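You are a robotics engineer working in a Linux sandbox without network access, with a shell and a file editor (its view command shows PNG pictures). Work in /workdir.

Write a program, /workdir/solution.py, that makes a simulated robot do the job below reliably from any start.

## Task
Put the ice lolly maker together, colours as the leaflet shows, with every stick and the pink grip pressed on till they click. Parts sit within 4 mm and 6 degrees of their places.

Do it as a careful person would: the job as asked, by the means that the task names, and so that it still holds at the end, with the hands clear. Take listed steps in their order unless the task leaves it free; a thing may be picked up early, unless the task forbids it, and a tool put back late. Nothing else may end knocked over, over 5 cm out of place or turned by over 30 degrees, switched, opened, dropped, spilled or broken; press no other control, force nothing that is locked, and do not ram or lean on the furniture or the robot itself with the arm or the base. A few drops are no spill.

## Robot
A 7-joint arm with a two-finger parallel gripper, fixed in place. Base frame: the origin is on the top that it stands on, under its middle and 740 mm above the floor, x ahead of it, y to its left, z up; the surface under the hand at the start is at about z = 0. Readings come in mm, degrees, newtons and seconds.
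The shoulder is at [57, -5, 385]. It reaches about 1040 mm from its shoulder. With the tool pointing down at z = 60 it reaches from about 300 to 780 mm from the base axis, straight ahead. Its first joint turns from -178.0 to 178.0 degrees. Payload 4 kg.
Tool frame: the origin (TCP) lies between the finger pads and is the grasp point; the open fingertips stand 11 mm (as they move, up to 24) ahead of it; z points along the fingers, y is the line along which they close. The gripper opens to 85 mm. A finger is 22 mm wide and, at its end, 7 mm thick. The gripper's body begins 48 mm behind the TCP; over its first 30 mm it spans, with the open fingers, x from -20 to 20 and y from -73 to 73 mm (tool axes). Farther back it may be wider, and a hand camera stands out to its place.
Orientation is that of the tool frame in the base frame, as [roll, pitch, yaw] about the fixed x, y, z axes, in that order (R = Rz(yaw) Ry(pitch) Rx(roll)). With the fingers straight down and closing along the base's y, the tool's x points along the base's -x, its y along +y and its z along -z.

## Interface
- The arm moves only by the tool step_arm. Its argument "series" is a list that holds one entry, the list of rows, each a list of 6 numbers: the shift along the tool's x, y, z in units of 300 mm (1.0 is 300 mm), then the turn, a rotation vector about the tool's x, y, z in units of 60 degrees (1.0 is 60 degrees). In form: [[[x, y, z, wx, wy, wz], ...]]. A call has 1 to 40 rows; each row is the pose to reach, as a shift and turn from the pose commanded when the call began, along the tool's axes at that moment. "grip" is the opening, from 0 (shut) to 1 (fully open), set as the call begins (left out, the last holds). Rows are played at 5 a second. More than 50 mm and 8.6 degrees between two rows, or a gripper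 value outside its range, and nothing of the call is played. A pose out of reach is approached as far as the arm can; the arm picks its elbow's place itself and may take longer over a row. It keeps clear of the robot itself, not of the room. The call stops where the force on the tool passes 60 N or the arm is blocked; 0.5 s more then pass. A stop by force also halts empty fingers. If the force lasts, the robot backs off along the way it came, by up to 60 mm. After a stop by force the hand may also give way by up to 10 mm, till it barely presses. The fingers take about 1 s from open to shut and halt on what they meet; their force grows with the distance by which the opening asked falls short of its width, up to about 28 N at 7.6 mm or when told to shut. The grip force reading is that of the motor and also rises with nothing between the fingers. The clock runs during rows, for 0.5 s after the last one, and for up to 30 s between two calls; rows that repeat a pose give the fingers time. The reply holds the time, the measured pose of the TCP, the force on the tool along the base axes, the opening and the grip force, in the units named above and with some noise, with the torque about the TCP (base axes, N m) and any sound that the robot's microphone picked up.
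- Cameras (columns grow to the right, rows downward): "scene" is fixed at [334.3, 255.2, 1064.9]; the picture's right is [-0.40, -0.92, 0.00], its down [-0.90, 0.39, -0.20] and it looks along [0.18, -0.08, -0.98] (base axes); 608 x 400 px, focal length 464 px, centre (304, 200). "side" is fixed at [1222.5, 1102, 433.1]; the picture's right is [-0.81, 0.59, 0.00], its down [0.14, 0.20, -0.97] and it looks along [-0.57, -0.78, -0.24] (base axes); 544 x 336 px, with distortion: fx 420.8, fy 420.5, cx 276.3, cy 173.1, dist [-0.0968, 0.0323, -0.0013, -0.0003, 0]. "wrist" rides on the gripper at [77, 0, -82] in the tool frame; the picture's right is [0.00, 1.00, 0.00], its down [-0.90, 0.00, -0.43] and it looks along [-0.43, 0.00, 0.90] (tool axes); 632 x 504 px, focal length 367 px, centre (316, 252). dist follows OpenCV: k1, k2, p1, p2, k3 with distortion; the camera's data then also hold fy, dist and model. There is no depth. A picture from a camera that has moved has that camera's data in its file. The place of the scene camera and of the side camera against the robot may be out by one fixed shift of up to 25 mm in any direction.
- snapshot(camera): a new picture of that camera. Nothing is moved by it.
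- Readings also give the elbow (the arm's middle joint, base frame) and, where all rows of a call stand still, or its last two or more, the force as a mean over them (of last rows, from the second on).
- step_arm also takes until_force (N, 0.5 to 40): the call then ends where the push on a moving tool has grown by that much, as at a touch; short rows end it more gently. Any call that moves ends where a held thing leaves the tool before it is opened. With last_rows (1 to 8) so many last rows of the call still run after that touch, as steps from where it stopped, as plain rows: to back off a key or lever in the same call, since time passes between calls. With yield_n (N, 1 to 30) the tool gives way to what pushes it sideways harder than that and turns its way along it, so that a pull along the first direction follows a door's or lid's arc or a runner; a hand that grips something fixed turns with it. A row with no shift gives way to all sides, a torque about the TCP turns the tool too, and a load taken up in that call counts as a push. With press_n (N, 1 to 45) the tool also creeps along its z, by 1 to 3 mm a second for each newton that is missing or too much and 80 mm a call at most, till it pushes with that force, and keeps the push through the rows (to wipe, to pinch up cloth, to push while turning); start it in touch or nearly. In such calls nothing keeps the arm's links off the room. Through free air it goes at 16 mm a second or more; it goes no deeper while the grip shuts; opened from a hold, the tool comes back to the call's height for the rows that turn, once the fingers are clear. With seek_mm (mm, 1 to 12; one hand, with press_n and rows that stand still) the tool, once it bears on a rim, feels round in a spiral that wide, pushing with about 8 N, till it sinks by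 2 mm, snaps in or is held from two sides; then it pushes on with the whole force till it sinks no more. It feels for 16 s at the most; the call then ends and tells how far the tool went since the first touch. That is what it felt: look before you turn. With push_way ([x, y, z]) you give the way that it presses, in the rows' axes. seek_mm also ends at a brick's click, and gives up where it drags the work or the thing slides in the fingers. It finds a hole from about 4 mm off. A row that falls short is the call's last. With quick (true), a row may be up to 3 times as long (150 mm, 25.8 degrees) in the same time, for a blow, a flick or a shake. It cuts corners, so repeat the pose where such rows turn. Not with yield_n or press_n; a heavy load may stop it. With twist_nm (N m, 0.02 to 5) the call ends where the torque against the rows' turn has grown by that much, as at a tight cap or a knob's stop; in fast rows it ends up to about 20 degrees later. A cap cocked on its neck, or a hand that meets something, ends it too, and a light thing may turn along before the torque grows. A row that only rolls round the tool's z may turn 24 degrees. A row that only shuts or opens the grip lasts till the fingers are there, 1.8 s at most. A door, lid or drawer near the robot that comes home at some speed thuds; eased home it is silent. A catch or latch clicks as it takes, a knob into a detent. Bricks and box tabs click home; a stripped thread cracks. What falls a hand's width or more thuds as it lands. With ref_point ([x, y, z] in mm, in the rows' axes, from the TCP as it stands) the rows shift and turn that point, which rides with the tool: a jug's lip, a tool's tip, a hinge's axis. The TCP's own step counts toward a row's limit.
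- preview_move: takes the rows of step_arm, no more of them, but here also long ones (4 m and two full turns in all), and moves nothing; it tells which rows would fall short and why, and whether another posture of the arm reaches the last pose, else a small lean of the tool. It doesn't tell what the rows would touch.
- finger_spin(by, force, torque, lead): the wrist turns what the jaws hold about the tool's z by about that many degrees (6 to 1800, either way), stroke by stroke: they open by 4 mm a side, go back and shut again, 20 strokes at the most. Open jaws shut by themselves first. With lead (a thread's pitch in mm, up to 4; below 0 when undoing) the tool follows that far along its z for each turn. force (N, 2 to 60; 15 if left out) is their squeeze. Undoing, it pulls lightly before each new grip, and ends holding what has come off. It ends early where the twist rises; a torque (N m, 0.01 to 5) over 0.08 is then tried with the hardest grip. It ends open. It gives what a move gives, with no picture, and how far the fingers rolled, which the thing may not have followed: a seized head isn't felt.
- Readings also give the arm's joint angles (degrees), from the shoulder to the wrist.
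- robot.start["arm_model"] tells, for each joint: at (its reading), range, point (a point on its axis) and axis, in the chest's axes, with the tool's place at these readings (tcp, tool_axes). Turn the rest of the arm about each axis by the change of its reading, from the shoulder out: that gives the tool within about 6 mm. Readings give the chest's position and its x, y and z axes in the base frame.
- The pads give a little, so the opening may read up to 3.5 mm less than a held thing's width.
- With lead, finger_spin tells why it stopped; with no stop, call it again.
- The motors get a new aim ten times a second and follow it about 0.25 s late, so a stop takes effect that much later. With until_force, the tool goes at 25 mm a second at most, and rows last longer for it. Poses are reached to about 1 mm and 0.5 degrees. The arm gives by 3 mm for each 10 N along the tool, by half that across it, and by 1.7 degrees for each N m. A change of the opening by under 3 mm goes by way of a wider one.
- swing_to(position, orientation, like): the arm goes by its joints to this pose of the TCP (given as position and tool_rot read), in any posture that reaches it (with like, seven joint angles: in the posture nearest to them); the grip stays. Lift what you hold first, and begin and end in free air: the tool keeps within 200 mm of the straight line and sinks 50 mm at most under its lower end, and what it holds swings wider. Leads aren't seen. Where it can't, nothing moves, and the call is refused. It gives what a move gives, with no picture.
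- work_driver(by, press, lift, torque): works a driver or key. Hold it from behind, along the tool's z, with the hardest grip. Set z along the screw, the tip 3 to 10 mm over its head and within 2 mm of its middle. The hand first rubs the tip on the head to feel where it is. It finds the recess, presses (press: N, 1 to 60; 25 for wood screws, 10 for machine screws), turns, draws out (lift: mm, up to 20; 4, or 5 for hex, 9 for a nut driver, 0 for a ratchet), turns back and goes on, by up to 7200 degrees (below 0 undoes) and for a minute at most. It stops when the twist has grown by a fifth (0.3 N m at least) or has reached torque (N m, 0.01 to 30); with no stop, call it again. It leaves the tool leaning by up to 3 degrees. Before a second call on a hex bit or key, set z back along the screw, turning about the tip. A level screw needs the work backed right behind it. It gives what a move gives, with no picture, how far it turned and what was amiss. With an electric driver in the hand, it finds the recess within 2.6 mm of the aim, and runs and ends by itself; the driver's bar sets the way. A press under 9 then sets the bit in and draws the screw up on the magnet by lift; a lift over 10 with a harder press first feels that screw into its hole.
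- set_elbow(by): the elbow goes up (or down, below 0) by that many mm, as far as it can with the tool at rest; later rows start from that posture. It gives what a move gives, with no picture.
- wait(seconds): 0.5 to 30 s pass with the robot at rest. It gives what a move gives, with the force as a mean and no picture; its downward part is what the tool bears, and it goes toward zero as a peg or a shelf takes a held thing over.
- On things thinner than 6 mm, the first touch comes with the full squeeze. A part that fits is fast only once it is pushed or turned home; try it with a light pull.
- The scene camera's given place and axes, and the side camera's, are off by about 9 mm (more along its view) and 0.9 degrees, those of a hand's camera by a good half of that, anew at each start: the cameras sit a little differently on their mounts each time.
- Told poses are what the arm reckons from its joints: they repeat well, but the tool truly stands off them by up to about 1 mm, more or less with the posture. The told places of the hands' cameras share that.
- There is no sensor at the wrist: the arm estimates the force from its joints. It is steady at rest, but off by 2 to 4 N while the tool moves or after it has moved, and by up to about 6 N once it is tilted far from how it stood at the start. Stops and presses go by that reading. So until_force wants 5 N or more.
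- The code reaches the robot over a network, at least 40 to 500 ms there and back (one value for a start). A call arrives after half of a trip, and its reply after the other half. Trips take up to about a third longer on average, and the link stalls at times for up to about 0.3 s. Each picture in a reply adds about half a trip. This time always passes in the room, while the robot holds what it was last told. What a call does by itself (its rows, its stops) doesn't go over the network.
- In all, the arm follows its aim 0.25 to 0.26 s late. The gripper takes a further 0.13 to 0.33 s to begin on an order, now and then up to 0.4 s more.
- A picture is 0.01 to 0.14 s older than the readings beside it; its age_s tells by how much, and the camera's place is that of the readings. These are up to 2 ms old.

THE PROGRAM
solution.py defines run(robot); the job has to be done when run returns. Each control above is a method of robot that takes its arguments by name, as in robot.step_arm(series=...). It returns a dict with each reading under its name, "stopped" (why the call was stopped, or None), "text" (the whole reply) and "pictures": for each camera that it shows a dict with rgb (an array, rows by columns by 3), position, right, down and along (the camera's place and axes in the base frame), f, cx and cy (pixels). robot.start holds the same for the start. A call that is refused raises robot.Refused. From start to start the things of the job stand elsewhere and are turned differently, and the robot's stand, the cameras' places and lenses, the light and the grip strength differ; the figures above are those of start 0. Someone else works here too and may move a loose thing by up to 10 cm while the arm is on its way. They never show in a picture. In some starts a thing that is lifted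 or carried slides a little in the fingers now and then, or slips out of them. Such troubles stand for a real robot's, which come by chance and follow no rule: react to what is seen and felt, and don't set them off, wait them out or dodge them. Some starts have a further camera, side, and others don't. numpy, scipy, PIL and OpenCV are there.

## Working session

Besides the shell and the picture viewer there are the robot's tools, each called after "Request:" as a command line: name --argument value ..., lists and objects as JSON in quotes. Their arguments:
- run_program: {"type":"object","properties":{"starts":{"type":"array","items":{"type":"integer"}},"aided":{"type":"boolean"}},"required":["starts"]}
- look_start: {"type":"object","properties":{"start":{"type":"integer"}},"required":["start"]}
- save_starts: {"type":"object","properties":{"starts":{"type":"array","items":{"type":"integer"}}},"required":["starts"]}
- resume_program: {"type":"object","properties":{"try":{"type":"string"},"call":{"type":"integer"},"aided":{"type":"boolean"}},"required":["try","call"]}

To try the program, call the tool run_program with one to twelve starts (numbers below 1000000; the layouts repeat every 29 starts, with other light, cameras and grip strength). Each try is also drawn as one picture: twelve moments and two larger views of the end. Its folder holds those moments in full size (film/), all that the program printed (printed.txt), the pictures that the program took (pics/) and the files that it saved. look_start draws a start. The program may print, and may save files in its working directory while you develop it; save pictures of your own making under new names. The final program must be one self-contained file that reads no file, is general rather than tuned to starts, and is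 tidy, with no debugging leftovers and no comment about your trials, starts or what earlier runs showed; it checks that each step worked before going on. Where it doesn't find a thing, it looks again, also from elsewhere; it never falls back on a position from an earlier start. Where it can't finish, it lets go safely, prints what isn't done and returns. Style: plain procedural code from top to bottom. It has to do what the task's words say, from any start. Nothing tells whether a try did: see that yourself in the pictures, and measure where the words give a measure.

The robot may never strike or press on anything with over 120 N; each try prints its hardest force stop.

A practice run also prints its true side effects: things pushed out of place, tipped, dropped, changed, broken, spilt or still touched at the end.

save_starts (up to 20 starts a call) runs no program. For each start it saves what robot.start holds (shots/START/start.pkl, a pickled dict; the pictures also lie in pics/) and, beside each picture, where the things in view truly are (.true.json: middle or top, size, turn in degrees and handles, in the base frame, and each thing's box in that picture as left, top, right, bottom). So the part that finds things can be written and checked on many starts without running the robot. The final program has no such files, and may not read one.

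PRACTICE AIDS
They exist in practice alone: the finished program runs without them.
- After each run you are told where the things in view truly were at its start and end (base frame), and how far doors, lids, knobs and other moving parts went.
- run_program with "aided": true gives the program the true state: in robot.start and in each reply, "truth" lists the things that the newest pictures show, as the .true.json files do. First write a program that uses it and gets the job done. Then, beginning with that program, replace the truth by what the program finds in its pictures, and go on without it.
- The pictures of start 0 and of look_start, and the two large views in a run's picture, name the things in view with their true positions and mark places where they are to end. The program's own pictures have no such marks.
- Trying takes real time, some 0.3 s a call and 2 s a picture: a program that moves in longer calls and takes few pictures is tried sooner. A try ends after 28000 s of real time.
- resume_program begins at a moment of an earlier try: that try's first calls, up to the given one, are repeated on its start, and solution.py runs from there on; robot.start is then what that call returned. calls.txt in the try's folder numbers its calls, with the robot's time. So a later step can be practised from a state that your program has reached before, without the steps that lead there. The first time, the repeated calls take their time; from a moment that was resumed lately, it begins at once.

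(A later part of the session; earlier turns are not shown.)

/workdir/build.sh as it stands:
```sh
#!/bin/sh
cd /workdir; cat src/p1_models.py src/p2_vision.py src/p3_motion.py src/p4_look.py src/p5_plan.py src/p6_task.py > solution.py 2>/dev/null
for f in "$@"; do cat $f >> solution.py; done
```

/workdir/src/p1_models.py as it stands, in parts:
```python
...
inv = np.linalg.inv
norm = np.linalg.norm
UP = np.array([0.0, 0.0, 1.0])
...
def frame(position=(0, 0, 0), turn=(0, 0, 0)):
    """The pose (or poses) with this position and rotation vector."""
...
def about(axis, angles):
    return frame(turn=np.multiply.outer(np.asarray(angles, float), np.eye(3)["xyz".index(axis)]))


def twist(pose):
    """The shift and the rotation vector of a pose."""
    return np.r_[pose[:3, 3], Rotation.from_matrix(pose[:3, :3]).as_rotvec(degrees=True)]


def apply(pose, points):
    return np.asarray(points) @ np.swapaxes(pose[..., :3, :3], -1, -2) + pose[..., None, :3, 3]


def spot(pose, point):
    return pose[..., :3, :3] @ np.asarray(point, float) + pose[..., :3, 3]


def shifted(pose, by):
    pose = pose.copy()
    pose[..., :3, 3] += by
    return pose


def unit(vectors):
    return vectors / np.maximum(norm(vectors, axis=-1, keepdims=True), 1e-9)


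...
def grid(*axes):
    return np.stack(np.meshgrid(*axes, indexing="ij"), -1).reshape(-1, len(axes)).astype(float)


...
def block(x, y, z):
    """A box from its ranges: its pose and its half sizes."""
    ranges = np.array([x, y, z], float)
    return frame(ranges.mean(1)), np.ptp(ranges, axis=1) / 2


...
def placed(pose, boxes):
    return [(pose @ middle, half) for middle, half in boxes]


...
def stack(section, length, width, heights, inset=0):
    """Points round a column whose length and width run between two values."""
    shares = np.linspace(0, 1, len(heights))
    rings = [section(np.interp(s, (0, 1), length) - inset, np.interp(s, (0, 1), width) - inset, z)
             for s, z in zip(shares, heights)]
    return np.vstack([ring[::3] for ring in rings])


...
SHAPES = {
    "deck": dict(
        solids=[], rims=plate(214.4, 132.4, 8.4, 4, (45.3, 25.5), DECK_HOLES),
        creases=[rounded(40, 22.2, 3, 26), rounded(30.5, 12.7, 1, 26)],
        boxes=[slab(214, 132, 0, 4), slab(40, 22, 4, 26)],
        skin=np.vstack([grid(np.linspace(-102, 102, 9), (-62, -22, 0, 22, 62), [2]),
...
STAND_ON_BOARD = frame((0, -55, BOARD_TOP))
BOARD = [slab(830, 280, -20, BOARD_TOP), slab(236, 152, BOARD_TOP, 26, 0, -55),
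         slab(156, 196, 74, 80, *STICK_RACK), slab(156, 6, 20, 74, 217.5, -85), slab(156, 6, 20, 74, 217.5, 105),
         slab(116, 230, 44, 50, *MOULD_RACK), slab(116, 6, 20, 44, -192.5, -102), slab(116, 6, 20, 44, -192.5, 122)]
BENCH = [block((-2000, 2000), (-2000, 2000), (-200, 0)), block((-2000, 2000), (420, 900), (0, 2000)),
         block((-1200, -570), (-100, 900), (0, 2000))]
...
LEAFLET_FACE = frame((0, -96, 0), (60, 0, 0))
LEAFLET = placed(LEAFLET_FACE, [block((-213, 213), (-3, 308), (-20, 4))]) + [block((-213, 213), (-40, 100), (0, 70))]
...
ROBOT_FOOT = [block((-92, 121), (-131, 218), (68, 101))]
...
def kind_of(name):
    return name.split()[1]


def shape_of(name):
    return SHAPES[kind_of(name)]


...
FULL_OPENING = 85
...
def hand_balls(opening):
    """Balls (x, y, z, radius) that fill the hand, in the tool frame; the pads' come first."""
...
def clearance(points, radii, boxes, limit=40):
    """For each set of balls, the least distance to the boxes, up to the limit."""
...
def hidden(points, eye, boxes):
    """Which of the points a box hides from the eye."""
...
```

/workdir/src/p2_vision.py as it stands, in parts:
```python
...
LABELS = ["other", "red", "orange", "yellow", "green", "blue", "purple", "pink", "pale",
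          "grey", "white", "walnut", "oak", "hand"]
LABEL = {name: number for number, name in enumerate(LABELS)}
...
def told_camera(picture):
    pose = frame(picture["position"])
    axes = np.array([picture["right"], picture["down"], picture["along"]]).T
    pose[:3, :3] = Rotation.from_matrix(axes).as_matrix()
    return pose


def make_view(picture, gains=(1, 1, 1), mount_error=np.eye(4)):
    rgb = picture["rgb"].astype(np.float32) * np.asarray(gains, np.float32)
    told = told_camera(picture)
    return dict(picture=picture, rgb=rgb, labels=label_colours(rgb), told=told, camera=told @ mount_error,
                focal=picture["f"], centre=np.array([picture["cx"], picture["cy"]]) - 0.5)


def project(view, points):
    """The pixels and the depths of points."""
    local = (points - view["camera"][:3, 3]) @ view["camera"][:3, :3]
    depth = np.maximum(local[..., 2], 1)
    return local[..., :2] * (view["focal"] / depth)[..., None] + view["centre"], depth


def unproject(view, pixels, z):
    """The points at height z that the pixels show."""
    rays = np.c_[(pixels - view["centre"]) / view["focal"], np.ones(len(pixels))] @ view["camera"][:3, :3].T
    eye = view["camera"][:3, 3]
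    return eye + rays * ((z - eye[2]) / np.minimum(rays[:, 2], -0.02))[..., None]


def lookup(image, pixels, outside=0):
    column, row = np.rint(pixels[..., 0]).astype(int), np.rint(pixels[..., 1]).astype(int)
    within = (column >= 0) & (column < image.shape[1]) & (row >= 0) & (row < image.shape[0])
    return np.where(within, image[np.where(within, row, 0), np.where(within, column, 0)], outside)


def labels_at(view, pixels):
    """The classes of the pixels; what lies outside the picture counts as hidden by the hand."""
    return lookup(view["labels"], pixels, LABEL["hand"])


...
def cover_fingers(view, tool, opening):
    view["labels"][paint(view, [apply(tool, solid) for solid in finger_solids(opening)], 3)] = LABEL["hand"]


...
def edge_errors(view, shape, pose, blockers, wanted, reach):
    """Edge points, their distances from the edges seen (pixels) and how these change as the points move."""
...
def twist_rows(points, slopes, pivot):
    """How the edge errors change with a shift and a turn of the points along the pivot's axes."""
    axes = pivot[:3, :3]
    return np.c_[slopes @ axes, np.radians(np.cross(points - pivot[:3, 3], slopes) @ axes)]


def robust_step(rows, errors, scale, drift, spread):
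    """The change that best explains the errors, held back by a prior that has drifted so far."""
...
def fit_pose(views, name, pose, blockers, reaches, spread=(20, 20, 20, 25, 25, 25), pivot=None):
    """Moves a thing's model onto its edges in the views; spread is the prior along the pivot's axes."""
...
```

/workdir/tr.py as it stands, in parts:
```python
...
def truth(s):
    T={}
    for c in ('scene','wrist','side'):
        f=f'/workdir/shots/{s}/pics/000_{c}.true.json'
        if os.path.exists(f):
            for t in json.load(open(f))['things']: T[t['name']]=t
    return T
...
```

View /workdir/v/a.png

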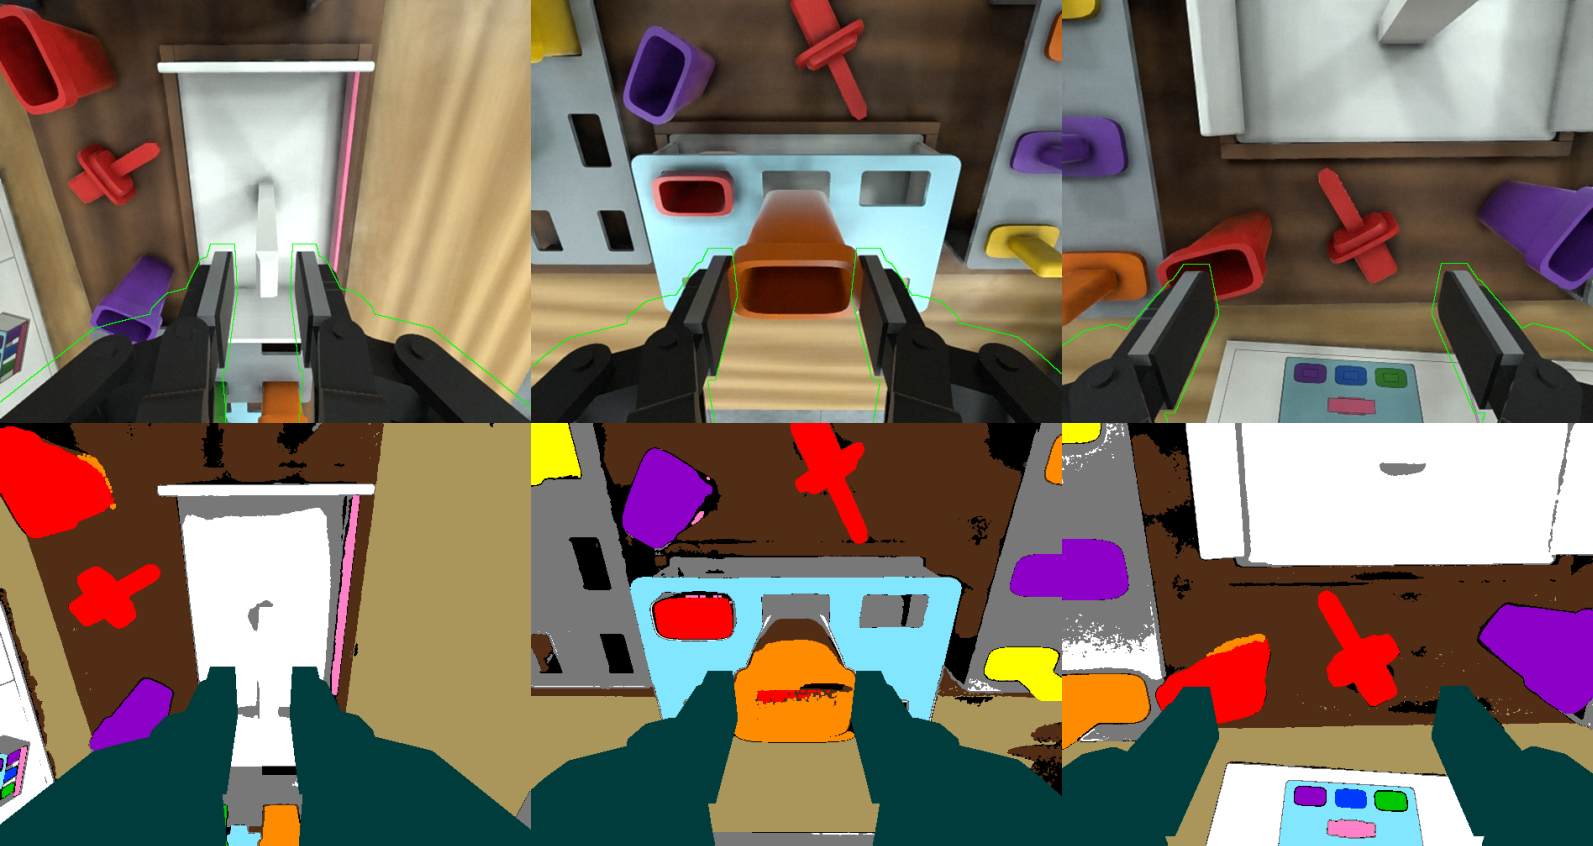

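```bash
cd /workdir; cat > src/p3_motion.py <<'E'


# ---------------------------------------------------------------- the arm

SHOULDER = np.array([60.0, 0.0, 385.0])
UPPER_ARM, FOREARM, HAND = 420.8, 314.3, 309.5
JOINT_LOW = np.array([-175, -126, -175, 2, -175, -117, -175])
JOINT_HIGH = np.array([175, 126, 175, 145, 175, 117, 175])
JOINT_COMFORT = np.array([20, 15, 20, 8, 20, 15, 25])
SWIVELS = np.radians(np.arange(-80, 81, 20))
POINT_DOWN = about("x", 180)


def hand_pose(position, heading, lean=0):
    """The hand pointing down, its camera toward the heading and the fingers leaning that way."""
    return shifted(about("z", heading) @ about("y", np.negative(lean)) @ POINT_DOWN, position)


def ball_joint(turns):
    """Both sets of z-y-z angles of rotation matrices, with the last axis reversed as the arm has it."""
    first = np.arctan2(turns[..., 1, 2], turns[..., 0, 2])
    last = -np.arctan2(turns[..., 2, 1], -turns[..., 2, 0])
    bend = np.arccos(np.clip(turns[..., 2, 2], -1, 1))
    return np.stack([first, bend, last], -1), np.stack([first + np.pi, -bend, last + np.pi], -1)


def postures(poses):
    """Joint angles for each pose, each swivel of the elbow and each of four branches; NaN beyond reach."""
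    wrist = (poses[:, :3, 3] - HAND * poses[:, :3, 2] - SHOULDER)[:, None]
    span = norm(wrist, axis=-1, keepdims=True)
    out = wrist / span
    above = unit(UP - out[..., 2:] * out)
    side = np.cos(SWIVELS)[:, None] * above + np.sin(SWIVELS)[:, None] * np.cross(out, above)
    rise = np.arccos(np.clip((UPPER_ARM ** 2 + span ** 2 - FOREARM ** 2) / (2 * UPPER_ARM * span), -1, 1))
    upper = np.cos(rise) * out + np.sin(rise) * side
    fore = unit(wrist - UPPER_ARM * upper)
    hinge = np.cross(side, out)
    elbow = np.arccos(np.clip((upper * fore).sum(-1, keepdims=True), -1, 1))
    elbow[np.broadcast_to(span > UPPER_ARM + FOREARM - 4, elbow.shape)] = np.nan
    upper_axes = np.stack([np.cross(hinge, upper), hinge, upper], -1)
    fore_axes = np.stack([np.cross(hinge, fore), hinge, fore], -2)
    hand_axes = fore_axes @ (poses[:, None, :3, :3] * [-1, -1, 1])
    angles = np.stack([np.concatenate([shoulder, elbow, hand * [-1, 1, 1]], -1)
                       for shoulder in ball_joint(upper_axes) for hand in ball_joint(hand_axes)], 2)
    return (np.degrees(angles) + 180) % 360 - 180


def strain(joints):
    """A cost for joints near their ends; infinite past them."""
    room = np.minimum(joints - JOINT_LOW, JOINT_HIGH - joints)
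    cost = 6 * np.square(np.maximum(1 - room / JOINT_COMFORT, 0)).sum(-1)
    return np.where((room > JOINT_COMFORT / 5).all(-1), cost, np.inf)


def choose_postures(paths, start=None):
    """For each path of poses, the joints along it in the easiest posture, and that posture's cost."""
    count, length = paths.shape[:2]
    every = postures(paths.reshape(-1, 4, 4)).reshape(count, length, len(SWIVELS), 4, 7)
    every = np.nan_to_num(every, nan=1e3)
    chain, jump = [every[:, 0]], 0
    for index in range(1, length):
        steps = abs(every[:, index, :, None] - chain[-1][:, :, :, None]).max(-1)
        chain.append(np.take_along_axis(every[:, index], steps.argmin(-1)[..., None], 2))
        jump = np.maximum(jump, steps.min(-1))
    chain = np.stack(chain, 3)
    cost = strain(chain).max(-1) + np.where(jump > 45, np.inf, np.maximum(jump - 20, 0) / 5)
    cost = cost + 1.5 * np.square(SWIVELS)[:, None] + abs(chain[..., 0, 2]) / 120
    if start is not None:
        cost = cost + abs(chain[..., 0, :] - start).max(-1) / 120
    best = cost.reshape(count, -1).argmin(1)
    pick = np.arange(count), best // 4, best % 4
    return chain[pick], cost[pick]


def arm_chain(joints):
    """The places of the elbow and the wrist, and the tool's pose."""
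    q = np.moveaxis(joints, -1, 0)
    upper = shifted(about("z", q[0]) @ about("y", q[1]), SHOULDER) @ frame((0, -11.75, 0)) @ about("z", -q[2])
    elbow = upper @ frame((0, 12.8, UPPER_ARM)) @ about("y", q[3])
    wrist = elbow @ about("z", -q[4]) @ frame((0, 0, FOREARM)) @ about("y", q[5])
    return elbow[..., :3, 3], wrist[..., :3, 3], wrist @ about("z", 180 - q[6]) @ frame((0, 0, HAND))


# ---------------------------------------------------------------- moving

class Trouble(Exception):
    """A step didn't go as planned."""


def obstacles(cell, without=()):
    """The boxes of everything that is known, but for the things named."""
    boxes = list(ROBOT_FOOT)
    if "board" in cell:
        boxes += placed(cell["board"], BOARD + BENCH) + placed(cell["leaflet"], LEAFLET)
    else:
        boxes.append(block((-2000, 2000), (-2000, 2000), (-200, 0)))
    for name, pose in cell["poses"].items():
        if name not in without:
            boxes += placed(pose, shape_of(name)["boxes"])
    return boxes


def note(cell, reply, aim):
    """Keeps the readings of a reply and the pose that the arm is now told to hold."""
    tool = frame(reply["position"])
    tool[:3, :3] = Rotation.from_euler("xyz", reply["tool_rot"], degrees=True).as_matrix()
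    short = reply["stopped"] or "out of reach" in reply["text"]
    cell.update(tool=tool, aim=tool if short or aim is None else aim, joints=np.array(reply["joint angles"]),
                opening=reply["opening"], force=np.array(reply.get("mean force", reply["wrist_force"])))
    cell["clicked"] |= any(line.startswith("heard") and ("snap" in line or "click" in line)
                           for line in reply["text"].splitlines())
    return not short


def move(cell, pose, step=45, rest=1, **options):
    """Moves the tool in a straight line; tells whether it got there without a stop."""
    change = twist(inv(cell["aim"]) @ pose)
    count = int(np.clip(np.ceil(max(norm(change[:3]) / step, norm(change[3:]) / 8)), 1, 40 - rest))
    shares = np.r_[np.arange(1, count + 1) / count, np.ones(rest)]
    rows = np.outer(shares, change / [300, 300, 300, 60, 60, 60])
    return note(cell, cell["robot"].step_arm(series=[rows.tolist()], **options), pose)


def set_fingers(cell, opening):
    move(cell, cell["aim"], rest=0, grip=float(np.clip(opening / FULL_OPENING, 0, 1)))


def hand_and_load(cell):
    """The balls of the hand and of what it holds, in the tool frame."""
    balls = hand_balls(min(cell["opening"], FULL_OPENING))
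    if cell["held"]:
        name, pose = cell["held"]
        skin = apply(pose, shape_of(name)["skin"])
        balls = np.vstack([balls, np.c_[skin, np.full(len(skin), 8 if kind_of(name) == "deck" else 3)]])
    return balls


def between(first, last, step):
    return np.linspace(first, last, 2 + int(abs(last - first).max() / step))


def swing_room(cell, first, last, boxes):
    """The least clearance of the hand, its load and the arm as the joints turn evenly."""
    elbow, wrist, tool = arm_chain(between(first, last, 2.5))
    balls = hand_and_load(cell)
    links = np.linspace(elbow, wrist, 5, axis=1)
    return min(clearance(apply(tool, balls[:, :3]), balls[:, 3], boxes).min(),
               clearance(links, 55, boxes[len(ROBOT_FOOT) - 1:]).min())


def swing(cell, pose, joints, splits=3):
    """Goes to the pose by the joints, in two halves where the robot refuses the whole."""
    orientation = Rotation.from_matrix(pose[:3, :3]).as_euler("xyz", degrees=True)
    try:
        reply = cell["robot"].swing_to(position=pose[:3, 3].tolist(), orientation=orientation.tolist(),
                                       like=joints.tolist())
    except cell["robot"].Refused as refusal:
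        if not splits:
            raise Trouble(f"the arm finds no way: {refusal}") from None
        middle = (cell["joints"] + joints) / 2
        swing(cell, arm_chain(middle)[2], middle, splits - 1)
        swing(cell, pose, joints, splits - 1)
        return
    if not note(cell, reply, pose) or norm(cell["tool"][:3, 3] - pose[:3, 3]) > 8:
        cell["aim"] = cell["tool"]
        raise Trouble(f"the arm stopped on its way: {reply['stopped']}")


def exits(cell, pose, joints, boxes):
    """Poses straight above or behind a pose that the hand can slide to, with their joints and distances."""
    found = [(pose, joints, 0)]
    balls = hand_and_load(cell)
    room = min(clearance(apply(pose, balls[:, :3]), balls[:, 3], boxes) - 1, 4)
    for way in (UP, unit(UP - pose[:3, 2])):
        last = joints
        for distance in (40, 80, 120, 160):
            steps = np.array([shifted(pose, way * (distance - back)) for back in (30, 20, 10, 0)])
            options = np.nan_to_num(postures(steps[-1:]).reshape(-1, 7), nan=1e3)
            cost = abs(options - last).max(1) + strain(options)
            if cost.min() > 35 or clearance(apply(steps, balls[:, :3]), balls[:, 3], boxes).min() < room:
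                break
            last = options[cost.argmin()]
            found.append((steps[-1], last, distance))
    return found


def find_route(cell, pose, joints, boxes):
    """Where to slide out to, which postures to swing through, and where to slide in from."""
    def raised(q):
        return np.array([q[0] - 0.5 * q[2], 12, 0, 85, 0, 80, q[6]])

    starts, ends = exits(cell, cell["aim"], cell["joints"], boxes), exits(cell, pose, joints, boxes)
    pairs = sorted(((a, b) for a in starts for b in ends), key=lambda pair: pair[0][2] + pair[1][2])
    rooms = {}

    def room(first, last):
        key = first.tobytes(), last.tobytes()
        if key not in rooms:
            rooms[key] = swing_room(cell, first, last, boxes)
        return rooms[key]

    for margin in (22, 10):
        for lift_first, lift_last in ((0, 0), (1, 0), (0, 1), (1, 1)):
            vias = [raised(cell["joints"])] * lift_first + [raised(joints)] * lift_last
            for start, end in pairs:
                stops = [start[1]] + vias + [end[1]]
                if all(room(q, q) > margin for q in stops) and all(
                        room(a, b) > margin for a, b in zip(stops, stops[1:])):
                    return start, vias, end
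    raise Trouble("no clear way for the arm")


def travel(cell, pose, joints):
    """Takes the hand to a pose through free air."""
    start, vias, end = find_route(cell, pose, joints, obstacles(cell))
    if start[2] and not move(cell, start[0], rest=0):
        raise Trouble("the hand stopped as it rose")
    for via in vias:
        swing(cell, arm_chain(via)[2], via)
    swing(cell, end[0], end[1])
    if end[2] and not move(cell, pose, step=30):
        raise Trouble("the hand stopped as it came down")
E
cat > src/p4_look.py <<'E'


# ---------------------------------------------------------------- looking round

NEUTRAL, WOOD = ("grey", "white"), ("walnut", "oak")


def marks(patches, spacing):
    """Sample points of flat patches, each with a row of scores for the colour classes seen there."""
    points, scores = [], []
    random = np.random.default_rng(0)
    for pose, x, y, fitting, clashing in patches:
        count = int(np.ceil((x[1] - x[0]) * (y[1] - y[0]) / spacing ** 2))
        points.append(apply(pose, np.c_[random.uniform(*x, count), random.uniform(*y, count), np.zeros(count)]))
        row = [(name in fitting) - (name in clashing) for name in LABELS]
        scores.append(np.tile(row, (count, 1)))
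    return np.vstack(points), np.vstack(scores)


def board_marks(spacing):
    def level(z):
        return frame((0, 0, z))

    top = [((-415, 415), (-140, -110)), ((-125, 130), (25, 140)), ((305, 415), (-110, 140)), ((130, 305), (115, 140)),
           ((-135, -115), (-110, 20)), ((115, 135), (-110, 20))]
    round_it = [((-415, 415), (-175, -145)), ((-415, 415), (145, 165)), ((420, 450), (-140, 140)),
                ((-450, -420), (-140, 140))]
    return marks([(level(20), x, y, ["walnut"], NEUTRAL + ("oak",)) for x, y in top]
                 + [(level(0), x, y, ["oak"], ["walnut"]) for x, y in round_it]
                 + [(level(24), (-108, 108), (-115, 11), NEUTRAL + ("pale",), WOOD),
                    (level(50), (-250, -135), (-105, 125), NEUTRAL, WOOD),
                    (level(80), (140, 295), (-88, 108), NEUTRAL, WOOD),
                    (level(24), (-405, -280), (-70, 110), ["pale"], NEUTRAL)], spacing)


def leaflet_marks():
    inside = [((-210, 210), (0, 25)), ((-210, -185), (25, 200)), ((185, 210), (25, 200))]
    outside = [((-235, -210), (0, 120)), ((210, 235), (0, 120)), ((-235, 235), (-25, 0))]
    return marks([(LEAFLET_FACE, x, y, NEUTRAL, WOOD) for x, y in inside]
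                 + [(LEAFLET_FACE, x, y, WOOD, NEUTRAL) for x, y in outside], 11)


def best_match(views, samples, centre, xs, ys, headings):
    """The pose round the centre at which the samples fit the views best, and its mean score."""
    points, scores = samples
    offsets = grid(xs, ys, [0]) @ centre[:3, :3].T
    best = -np.inf, centre
    for heading in headings:
        pose = centre @ about("z", heading)
        places = (apply(pose, points) + offsets[:, None]).astype(np.float32)
        total = sum(scores[np.arange(len(points)), labels_at(view, project(view, places)[0])].mean(1)
                    for view in views)
        if total.max() > best[0]:
            best = total.max(), shifted(pose, offsets[total.argmax()])
    return best[1], best[0]


def span(reach, step):
    return np.arange(-reach, reach + step / 2, step)


def white_balance(view, board):
    """The gains that make the stand white."""
    points = apply(board @ STAND_ON_BOARD, grid(span(80, 8), span(40, 8), [4]))
    pixels = project(view, points)[0]
    colours = np.stack([lookup(view["picture"]["rgb"][..., k], pixels) for k in range(3)], -1).astype(float)
    plain = (colours.min(1) > np.maximum(0.75 * colours.max(1), 40)) & (colours.max(1) < 250)
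    if plain.sum() < 30:
        return np.ones(3)
    white = np.median(colours[plain] / colours[plain].mean(1, keepdims=True), 0)
    return np.array([0.985, 1.005, 1.01]) / white


def snapshot(cell):
    """A view from the hand camera, with the fingers marked in it."""
    picture = cell["robot"].snapshot(camera="wrist")["pictures"]["wrist"]
    return hand_view(cell, picture, cell["opening"])


def hand_view(cell, picture, opening):
    view = make_view(picture, cell["gains"], cell["mount_error"])
    view.update(tool=view["told"] @ inv(cell["mount"]), opening=opening)
    cover_fingers(view, view["tool"], opening)
    return view


def scene_view(cell):
    picture = cell["robot"].snapshot(camera="scene")["pictures"]["scene"]
    return make_view(picture, cell["scene_gains"], cell["scene_error"])


def viewpoint(cell, point, distance, earlier=(), new_heading=False, things=None):
    """A pose and joints from which the hand camera sees the point well, and unlike the earlier views."""
    choices = grid(np.arange(0, 360, 15), (-20, -5, 10, 25, 40, 55), (distance, distance + 50, distance + 100))
    poses = hand_pose((0, 0, 0), choices[:, 0], choices[:, 1])
    cameras = poses @ cell["mount"]
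    sight = cameras[:, :3, :3] @ unit(np.array([0, -0.14, 1]))
    poses = shifted(poses, point - sight * choices[:, 2:] - cameras[:, :3, 3])
    joints, cost = choose_postures(poses[:, None], cell["joints"])
    cost += (choices[:, 2] - distance) / 40 + 6 * (1 + sight[:, 2])
    for view in earlier:
        angle = np.degrees(np.arccos(np.clip(sight @ unit(point - view["camera"][:3, 3]), -1, 1)))
        cost += np.maximum(35 - angle, 0) / 7
        if new_heading:
            cost += 2.5 * np.maximum(poses[:, :3, 1] @ view["tool"][:3, 1] + 0.3, 0)
    balls, boxes = hand_and_load(cell), obstacles(cell)
    cost[clearance(apply(poses, balls[:, :3]), balls[:, 3], boxes) < 32] = np.inf
    cost[poses[:, 2, 3] < cell["lowest_look"]] = np.inf
    if things is not None:
        blockers = obstacles(cell, things[0])
        for index in np.argsort(cost)[:60]:
            eye = (poses[index] @ cell["mount"])[:3, 3]
            cost[index] += 12 * hidden(things[1], eye, blockers).mean() - 12
    order = [index for index in np.argsort(cost)[:4] if np.isfinite(cost[index])]
    return [(poses[index], joints[index, 0]) for index in order]


def look(cell, point, distance, earlier=(), **options):
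    """Goes to where the point can be seen and takes a picture."""
    for pose, joints in viewpoint(cell, point, distance, earlier, **options):
        try:
            travel(cell, pose, joints)
        except Trouble:
            continue
        return snapshot(cell)
    raise Trouble("no place to look from")


def calibrate(cell, views, reaches):
    """Fits the board's pose and the hand camera's mounting error to the racks' edges."""
    spread = np.array([50, 50, 0.5, 0.02, 0.02, 10, 5, 5, 5, 0.6, 0.6, 0.6])
    neutral = [LABEL[name] for name in NEUTRAL]
    blockers = placed(cell["board"] @ STAND_ON_BOARD, SHAPES["stand"]["boxes"])
    for name, pose in cell["poses"].items():
        blockers += placed(pose, shape_of(name)["boxes"])
    for reach in reaches:
        rows, errors = [], []
        for view in views:
            view["camera"] = view["told"] @ cell["mount_error"]
            points, error, slopes = edge_errors(view, SHAPES["racks"], cell["board"], blockers, neutral, reach)
            rows.append(np.c_[twist_rows(points, slopes, cell["board"]), -twist_rows(points, slopes, view["camera"])])
            errors.append(error)
        rows, errors = np.vstack(rows), np.concatenate(errors)
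        drift = np.r_[0, 0, cell["board"][2, 3], twist(inv(level_pose(cell["board"])) @ cell["board"])[3:5], 0,
                      twist(cell["mount_error"])]
        step = robust_step(rows, errors, max(0.5, reach / 4), drift, spread)
        cell["board"] = cell["board"] @ frame(step[:3], step[3:6])
        cell["mount_error"] = cell["mount_error"] @ frame(step[6:9], step[9:])
    for view in views:
        view["camera"] = view["told"] @ cell["mount_error"]
    return np.median(abs(errors)) if len(errors) > 200 else np.inf


def level_pose(pose):
    """The upright pose with the same position and heading."""
    return frame(pose[:3, 3], (0, 0, np.degrees(np.arctan2(pose[1, 0], pose[0, 0]))))


def board_in_scene(picture):
    """The board's pose as the scene camera has it, how well it fits, and that camera's gains."""
    view = make_view(picture)
    middle = unproject(view, view["centre"][None], 0)[0]
    board, _ = best_match([view], board_marks(36), frame(middle), span(450, 22.5), span(450, 22.5), range(0, 360, 6))
    gains = white_balance(view, board)
    board, score = best_match([make_view(picture, gains)], board_marks(12), board, span(24, 4), span(24, 4), span(6, 1))
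    return board, score, gains


def find_leaflet(cell, views):
    samples = leaflet_marks()
    rough, _ = best_match(views, samples, cell["board"] @ frame((-30, 290, 0)), span(220, 20), span(80, 10), span(20, 5))
    cell["leaflet"], _ = best_match(views, samples, rough, span(16, 4), span(10, 2.5), span(4, 1))


def survey(cell):
    """Finds the board, the stand and the leaflet, and calibrates the cameras on them; gives the views taken."""
    picture = cell["robot"].start["pictures"]["scene"]
    board, score, gains = board_in_scene(picture)
    for turn in (-40, 80):
        if score > 0.4:
            break
        aside = np.array([cell["joints"][0] + turn, 0, 0, 95, 0, 80, cell["joints"][6]])
        travel(cell, arm_chain(aside)[2], aside)
        again = cell["robot"].snapshot(camera="scene")["pictures"]["scene"]
        board, score, gains, picture = max([(board, score, gains, picture), (*board_in_scene(again), again)],
                                           key=lambda found: found[1])
    if score < 0.2:
        raise Trouble("the drying board isn't in sight")
    cell.update(board=board, scene_gains=gains)
    find_leaflet(cell, [make_view(picture, gains)])
    cell["poses"]["white stand"] = board @ STAND_ON_BOARD

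    first = look(cell, spot(board, (0, -20, 50)), 370)
    cell["board"], _ = best_match([first], board_marks(10), board, span(60, 4), span(60, 4), span(4, 1))
    cell["gains"] = white_balance(first, cell["board"])
    cell["scene_error"] = inv(told_camera(picture)) @ cell["board"] @ inv(board) @ told_camera(picture)
    cell["leaflet"] = cell["board"] @ inv(board) @ cell["leaflet"]
    cell["poses"].clear()
    views = [hand_view(cell, first["picture"], first["opening"])]
    calibrate(cell, views, (10, 7, 5, 3))
    for x, y, fresh in ((-250, 10, True), (-220, 10, False), (0, 50, False), (250, 10, True), (310, 0, False)):
        point = spot(cell["board"], (x, y, 50))
        views.append(look(cell, point, 310, views[:1] if x == 0 else views[-1:], new_heading=not fresh))
        calibrate(cell, views, (14, 10, 7, 5, 3))
    if calibrate(cell, views, (4, 3, 2, 2, 2)) > 0.6:
        raise Trouble("the hand camera's pictures don't fit the racks")
    find_leaflet(cell, views + [make_view(picture, gains, cell["scene_error"])])
    cell["poses"]["white stand"] = fit_pose(views, "white stand", cell["board"] @ STAND_ON_BOARD, [], (2, 2, 2),
                                            (1, 1, 0.1, 0.03, 0.03, 0.5))
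    cell["lowest_look"] = 0
    return views


def new_cell(robot):
    """All that the program knows; the rest is added as it is seen."""
    cell = dict(robot=robot, poses={}, views={}, held=None, clicked=False, lowest_look=215,
                gains=np.ones(3), mount_error=np.eye(4))
    note(cell, robot.start, None)
    cell["mount"] = inv(cell["tool"]) @ told_camera(robot.start["pictures"]["wrist"])
    return cell
E
./build.sh; cat > t_scene.py <<'E'
from dv import *
import tr,time
for s in range(29):
    d=tr.start(s); t=time.time(); B,sc,g=board_in_scene(d['pictures']['scene']); c,y=tr.board(s)
    cell=dict(board=B); find_leaflet(cell,[make_view(d['pictures']['scene'],g)]); lf=tr.truth(s).get('lolly leaflet')
    Bt=frame((*c,0),(0,0,y)); le=twist(inv(inv(Bt)@frame((*lf['centre'][:2],0),(0,0,lf['yaw'])))@inv(B)@cell['leaflet'])[[0,1,5]] if lf else ''
    print(s,twist(inv(Bt)@B)[[0,1,5]],round(sc,2),g,le,round(time.time()-t,1))
q=np.array(tr.start(0)['joint angles']); T=arm_chain(q)[2]; print(T); J,c=choose_postures(T[None,None]); print(J,c,arm_chain(J[0,0])[2])
E
python3 t_scene.py
```

```text
0 [-20.8   -4.04  -1.  ] 0.7 [0.99 0.99 1.01]  1.4
1 [32.19  4.45 -1.  ] 0.63 [0.98 0.99 1.04] [-8.69  2.75  1.  ] 1.4
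2 [ -3.74 -24.82  -0.  ] 0.61 [1.03 0.97 1.  ]  1.3
3 [33.32 -5.28 -2.  ] 0.61 [1.01 0.99 1.  ] [-20.91  10.6    3.  ] 1.3
4 [-26.22   7.7   -0.  ] 0.65 [1.01 0.98 1.01] [-0.01 -1.86  0.  ] 1.2
5 [ -5.38 -37.25  -0.  ] 0.67 [1.   1.   1.01] [-11.06  -1.4    0.  ] 1.2
6 [-15.89 -24.94  -1.  ] 0.67 [1.   0.98 1.02] [-6.03  1.33  0.  ] 1.3
7 [-12.16   6.12  -2.  ] 0.64 [1.02 1.   0.99]  1.3
8 [12.71  5.36 -1.  ] 0.64 [1.04 0.97 1.  ] [-3.92 -1.53  1.  ] 1.3
9 [-20.2  -21.07  -1.  ] 0.63 [0.96 0.99 1.05]  1.2
10 [ 7.2  -7.49  0.  ] 0.67 [0.99 1.   1.01]  1.3
11 [33.47  0.58  1.  ] 0.57 [0.98 0.99 1.03]  1.2
12 [-0.83 13.9  -1.  ] 0.67 [1.01 0.99 1.  ]  1.1
13 [-17.95  23.47   1.  ] 0.61 [1.   0.99 1.01] [-1.63  2.4  -1.  ] 1.3
14 [ -9.34 -22.34  -1.  ] 0.66 [1.05 1.   0.96]  1.2
15 [-17.47  31.86  -0.  ] 0.58 [1.   0.97 1.03] [-7.89 -0.97  0.  ] 1.3
16 [ 3.75 23.49  1.  ] 0.64 [1.02 1.   0.99]  1.2
17 [  9.8  -34.38  -2.  ] 0.52 [0.98 0.99 1.03] [-6.94 -1.08  1.  ] 1.3
18 [-2.48 23.59 -0.  ] 0.66 [1.   0.99 1.02] [-4.59 -1.73  1.  ] 1.2
19 [34.87  8.18  0.  ] 0.59 [1.   0.99 1.01]  1.3
20 [-11.69   8.62  -0.  ] 0.69 [1.01 0.98 1.02] [-4.34  2.43  1.  ] 1.3
21 [11.96 16.79  1.  ] 0.55 [0.92 0.99 1.1 ]  1.3
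22 [ 3.11  6.8  -0.  ] 0.58 [1.02 0.98 1.  ]  1.3
23 [ 5.76 30.51  1.  ] 0.58 [0.99 0.98 1.02]  1.3
24 [34.73 -0.17 -1.  ] 0.61 [0.97 0.99 1.04] [-14.77  -0.65   2.  ] 1.2
25 [34.22 -8.2  -2.  ] 0.63 [1.04 0.99 0.97] [-16.33   4.17   2.  ] 1.2
26 [ 2.23  6.71 -1.  ] 0.6 [0.98 0.99 1.04]  1.2
27 [ -4.42 -29.    -1.  ] 0.66 [0.95 0.99 1.06]  1.1
28 [-13.23   9.07  -0.  ] 0.61 [0.99 0.99 1.02]  1.2
[[ -1.     0.     0.   543.57]
 [  0.     1.    -0.   -13.12]
 [ -0.    -0.    -1.   282.4 ]
 [  0.     0.     0.     1.  ]]
[[[ 20.07  33.7   34.52  89.89 159.29 -62.82  19.42]]] [0.75] [[ -1.     0.     0.   549.65]
 [  0.     1.    -0.   -12.18]
 [ -0.    -0.    -1.   278.38]
 [  0.     0.     0.     1.  ]]
```

```bash
cd /workdir && wc -l src/*.py && cat build.sh
```

```text
  305 src/p1_models.py
  244 src/p2_vision.py
  222 src/p3_motion.py
  220 src/p4_look.py
  991 total
#!/bin/sh
cd /workdir; cat src/p1_models.py src/p2_vision.py src/p3_motion.py src/p4_look.py src/p5_plan.py src/p6_task.py > solution.py 2>/dev/null
for f in "$@"; do cat $f >> solution.py; done
```

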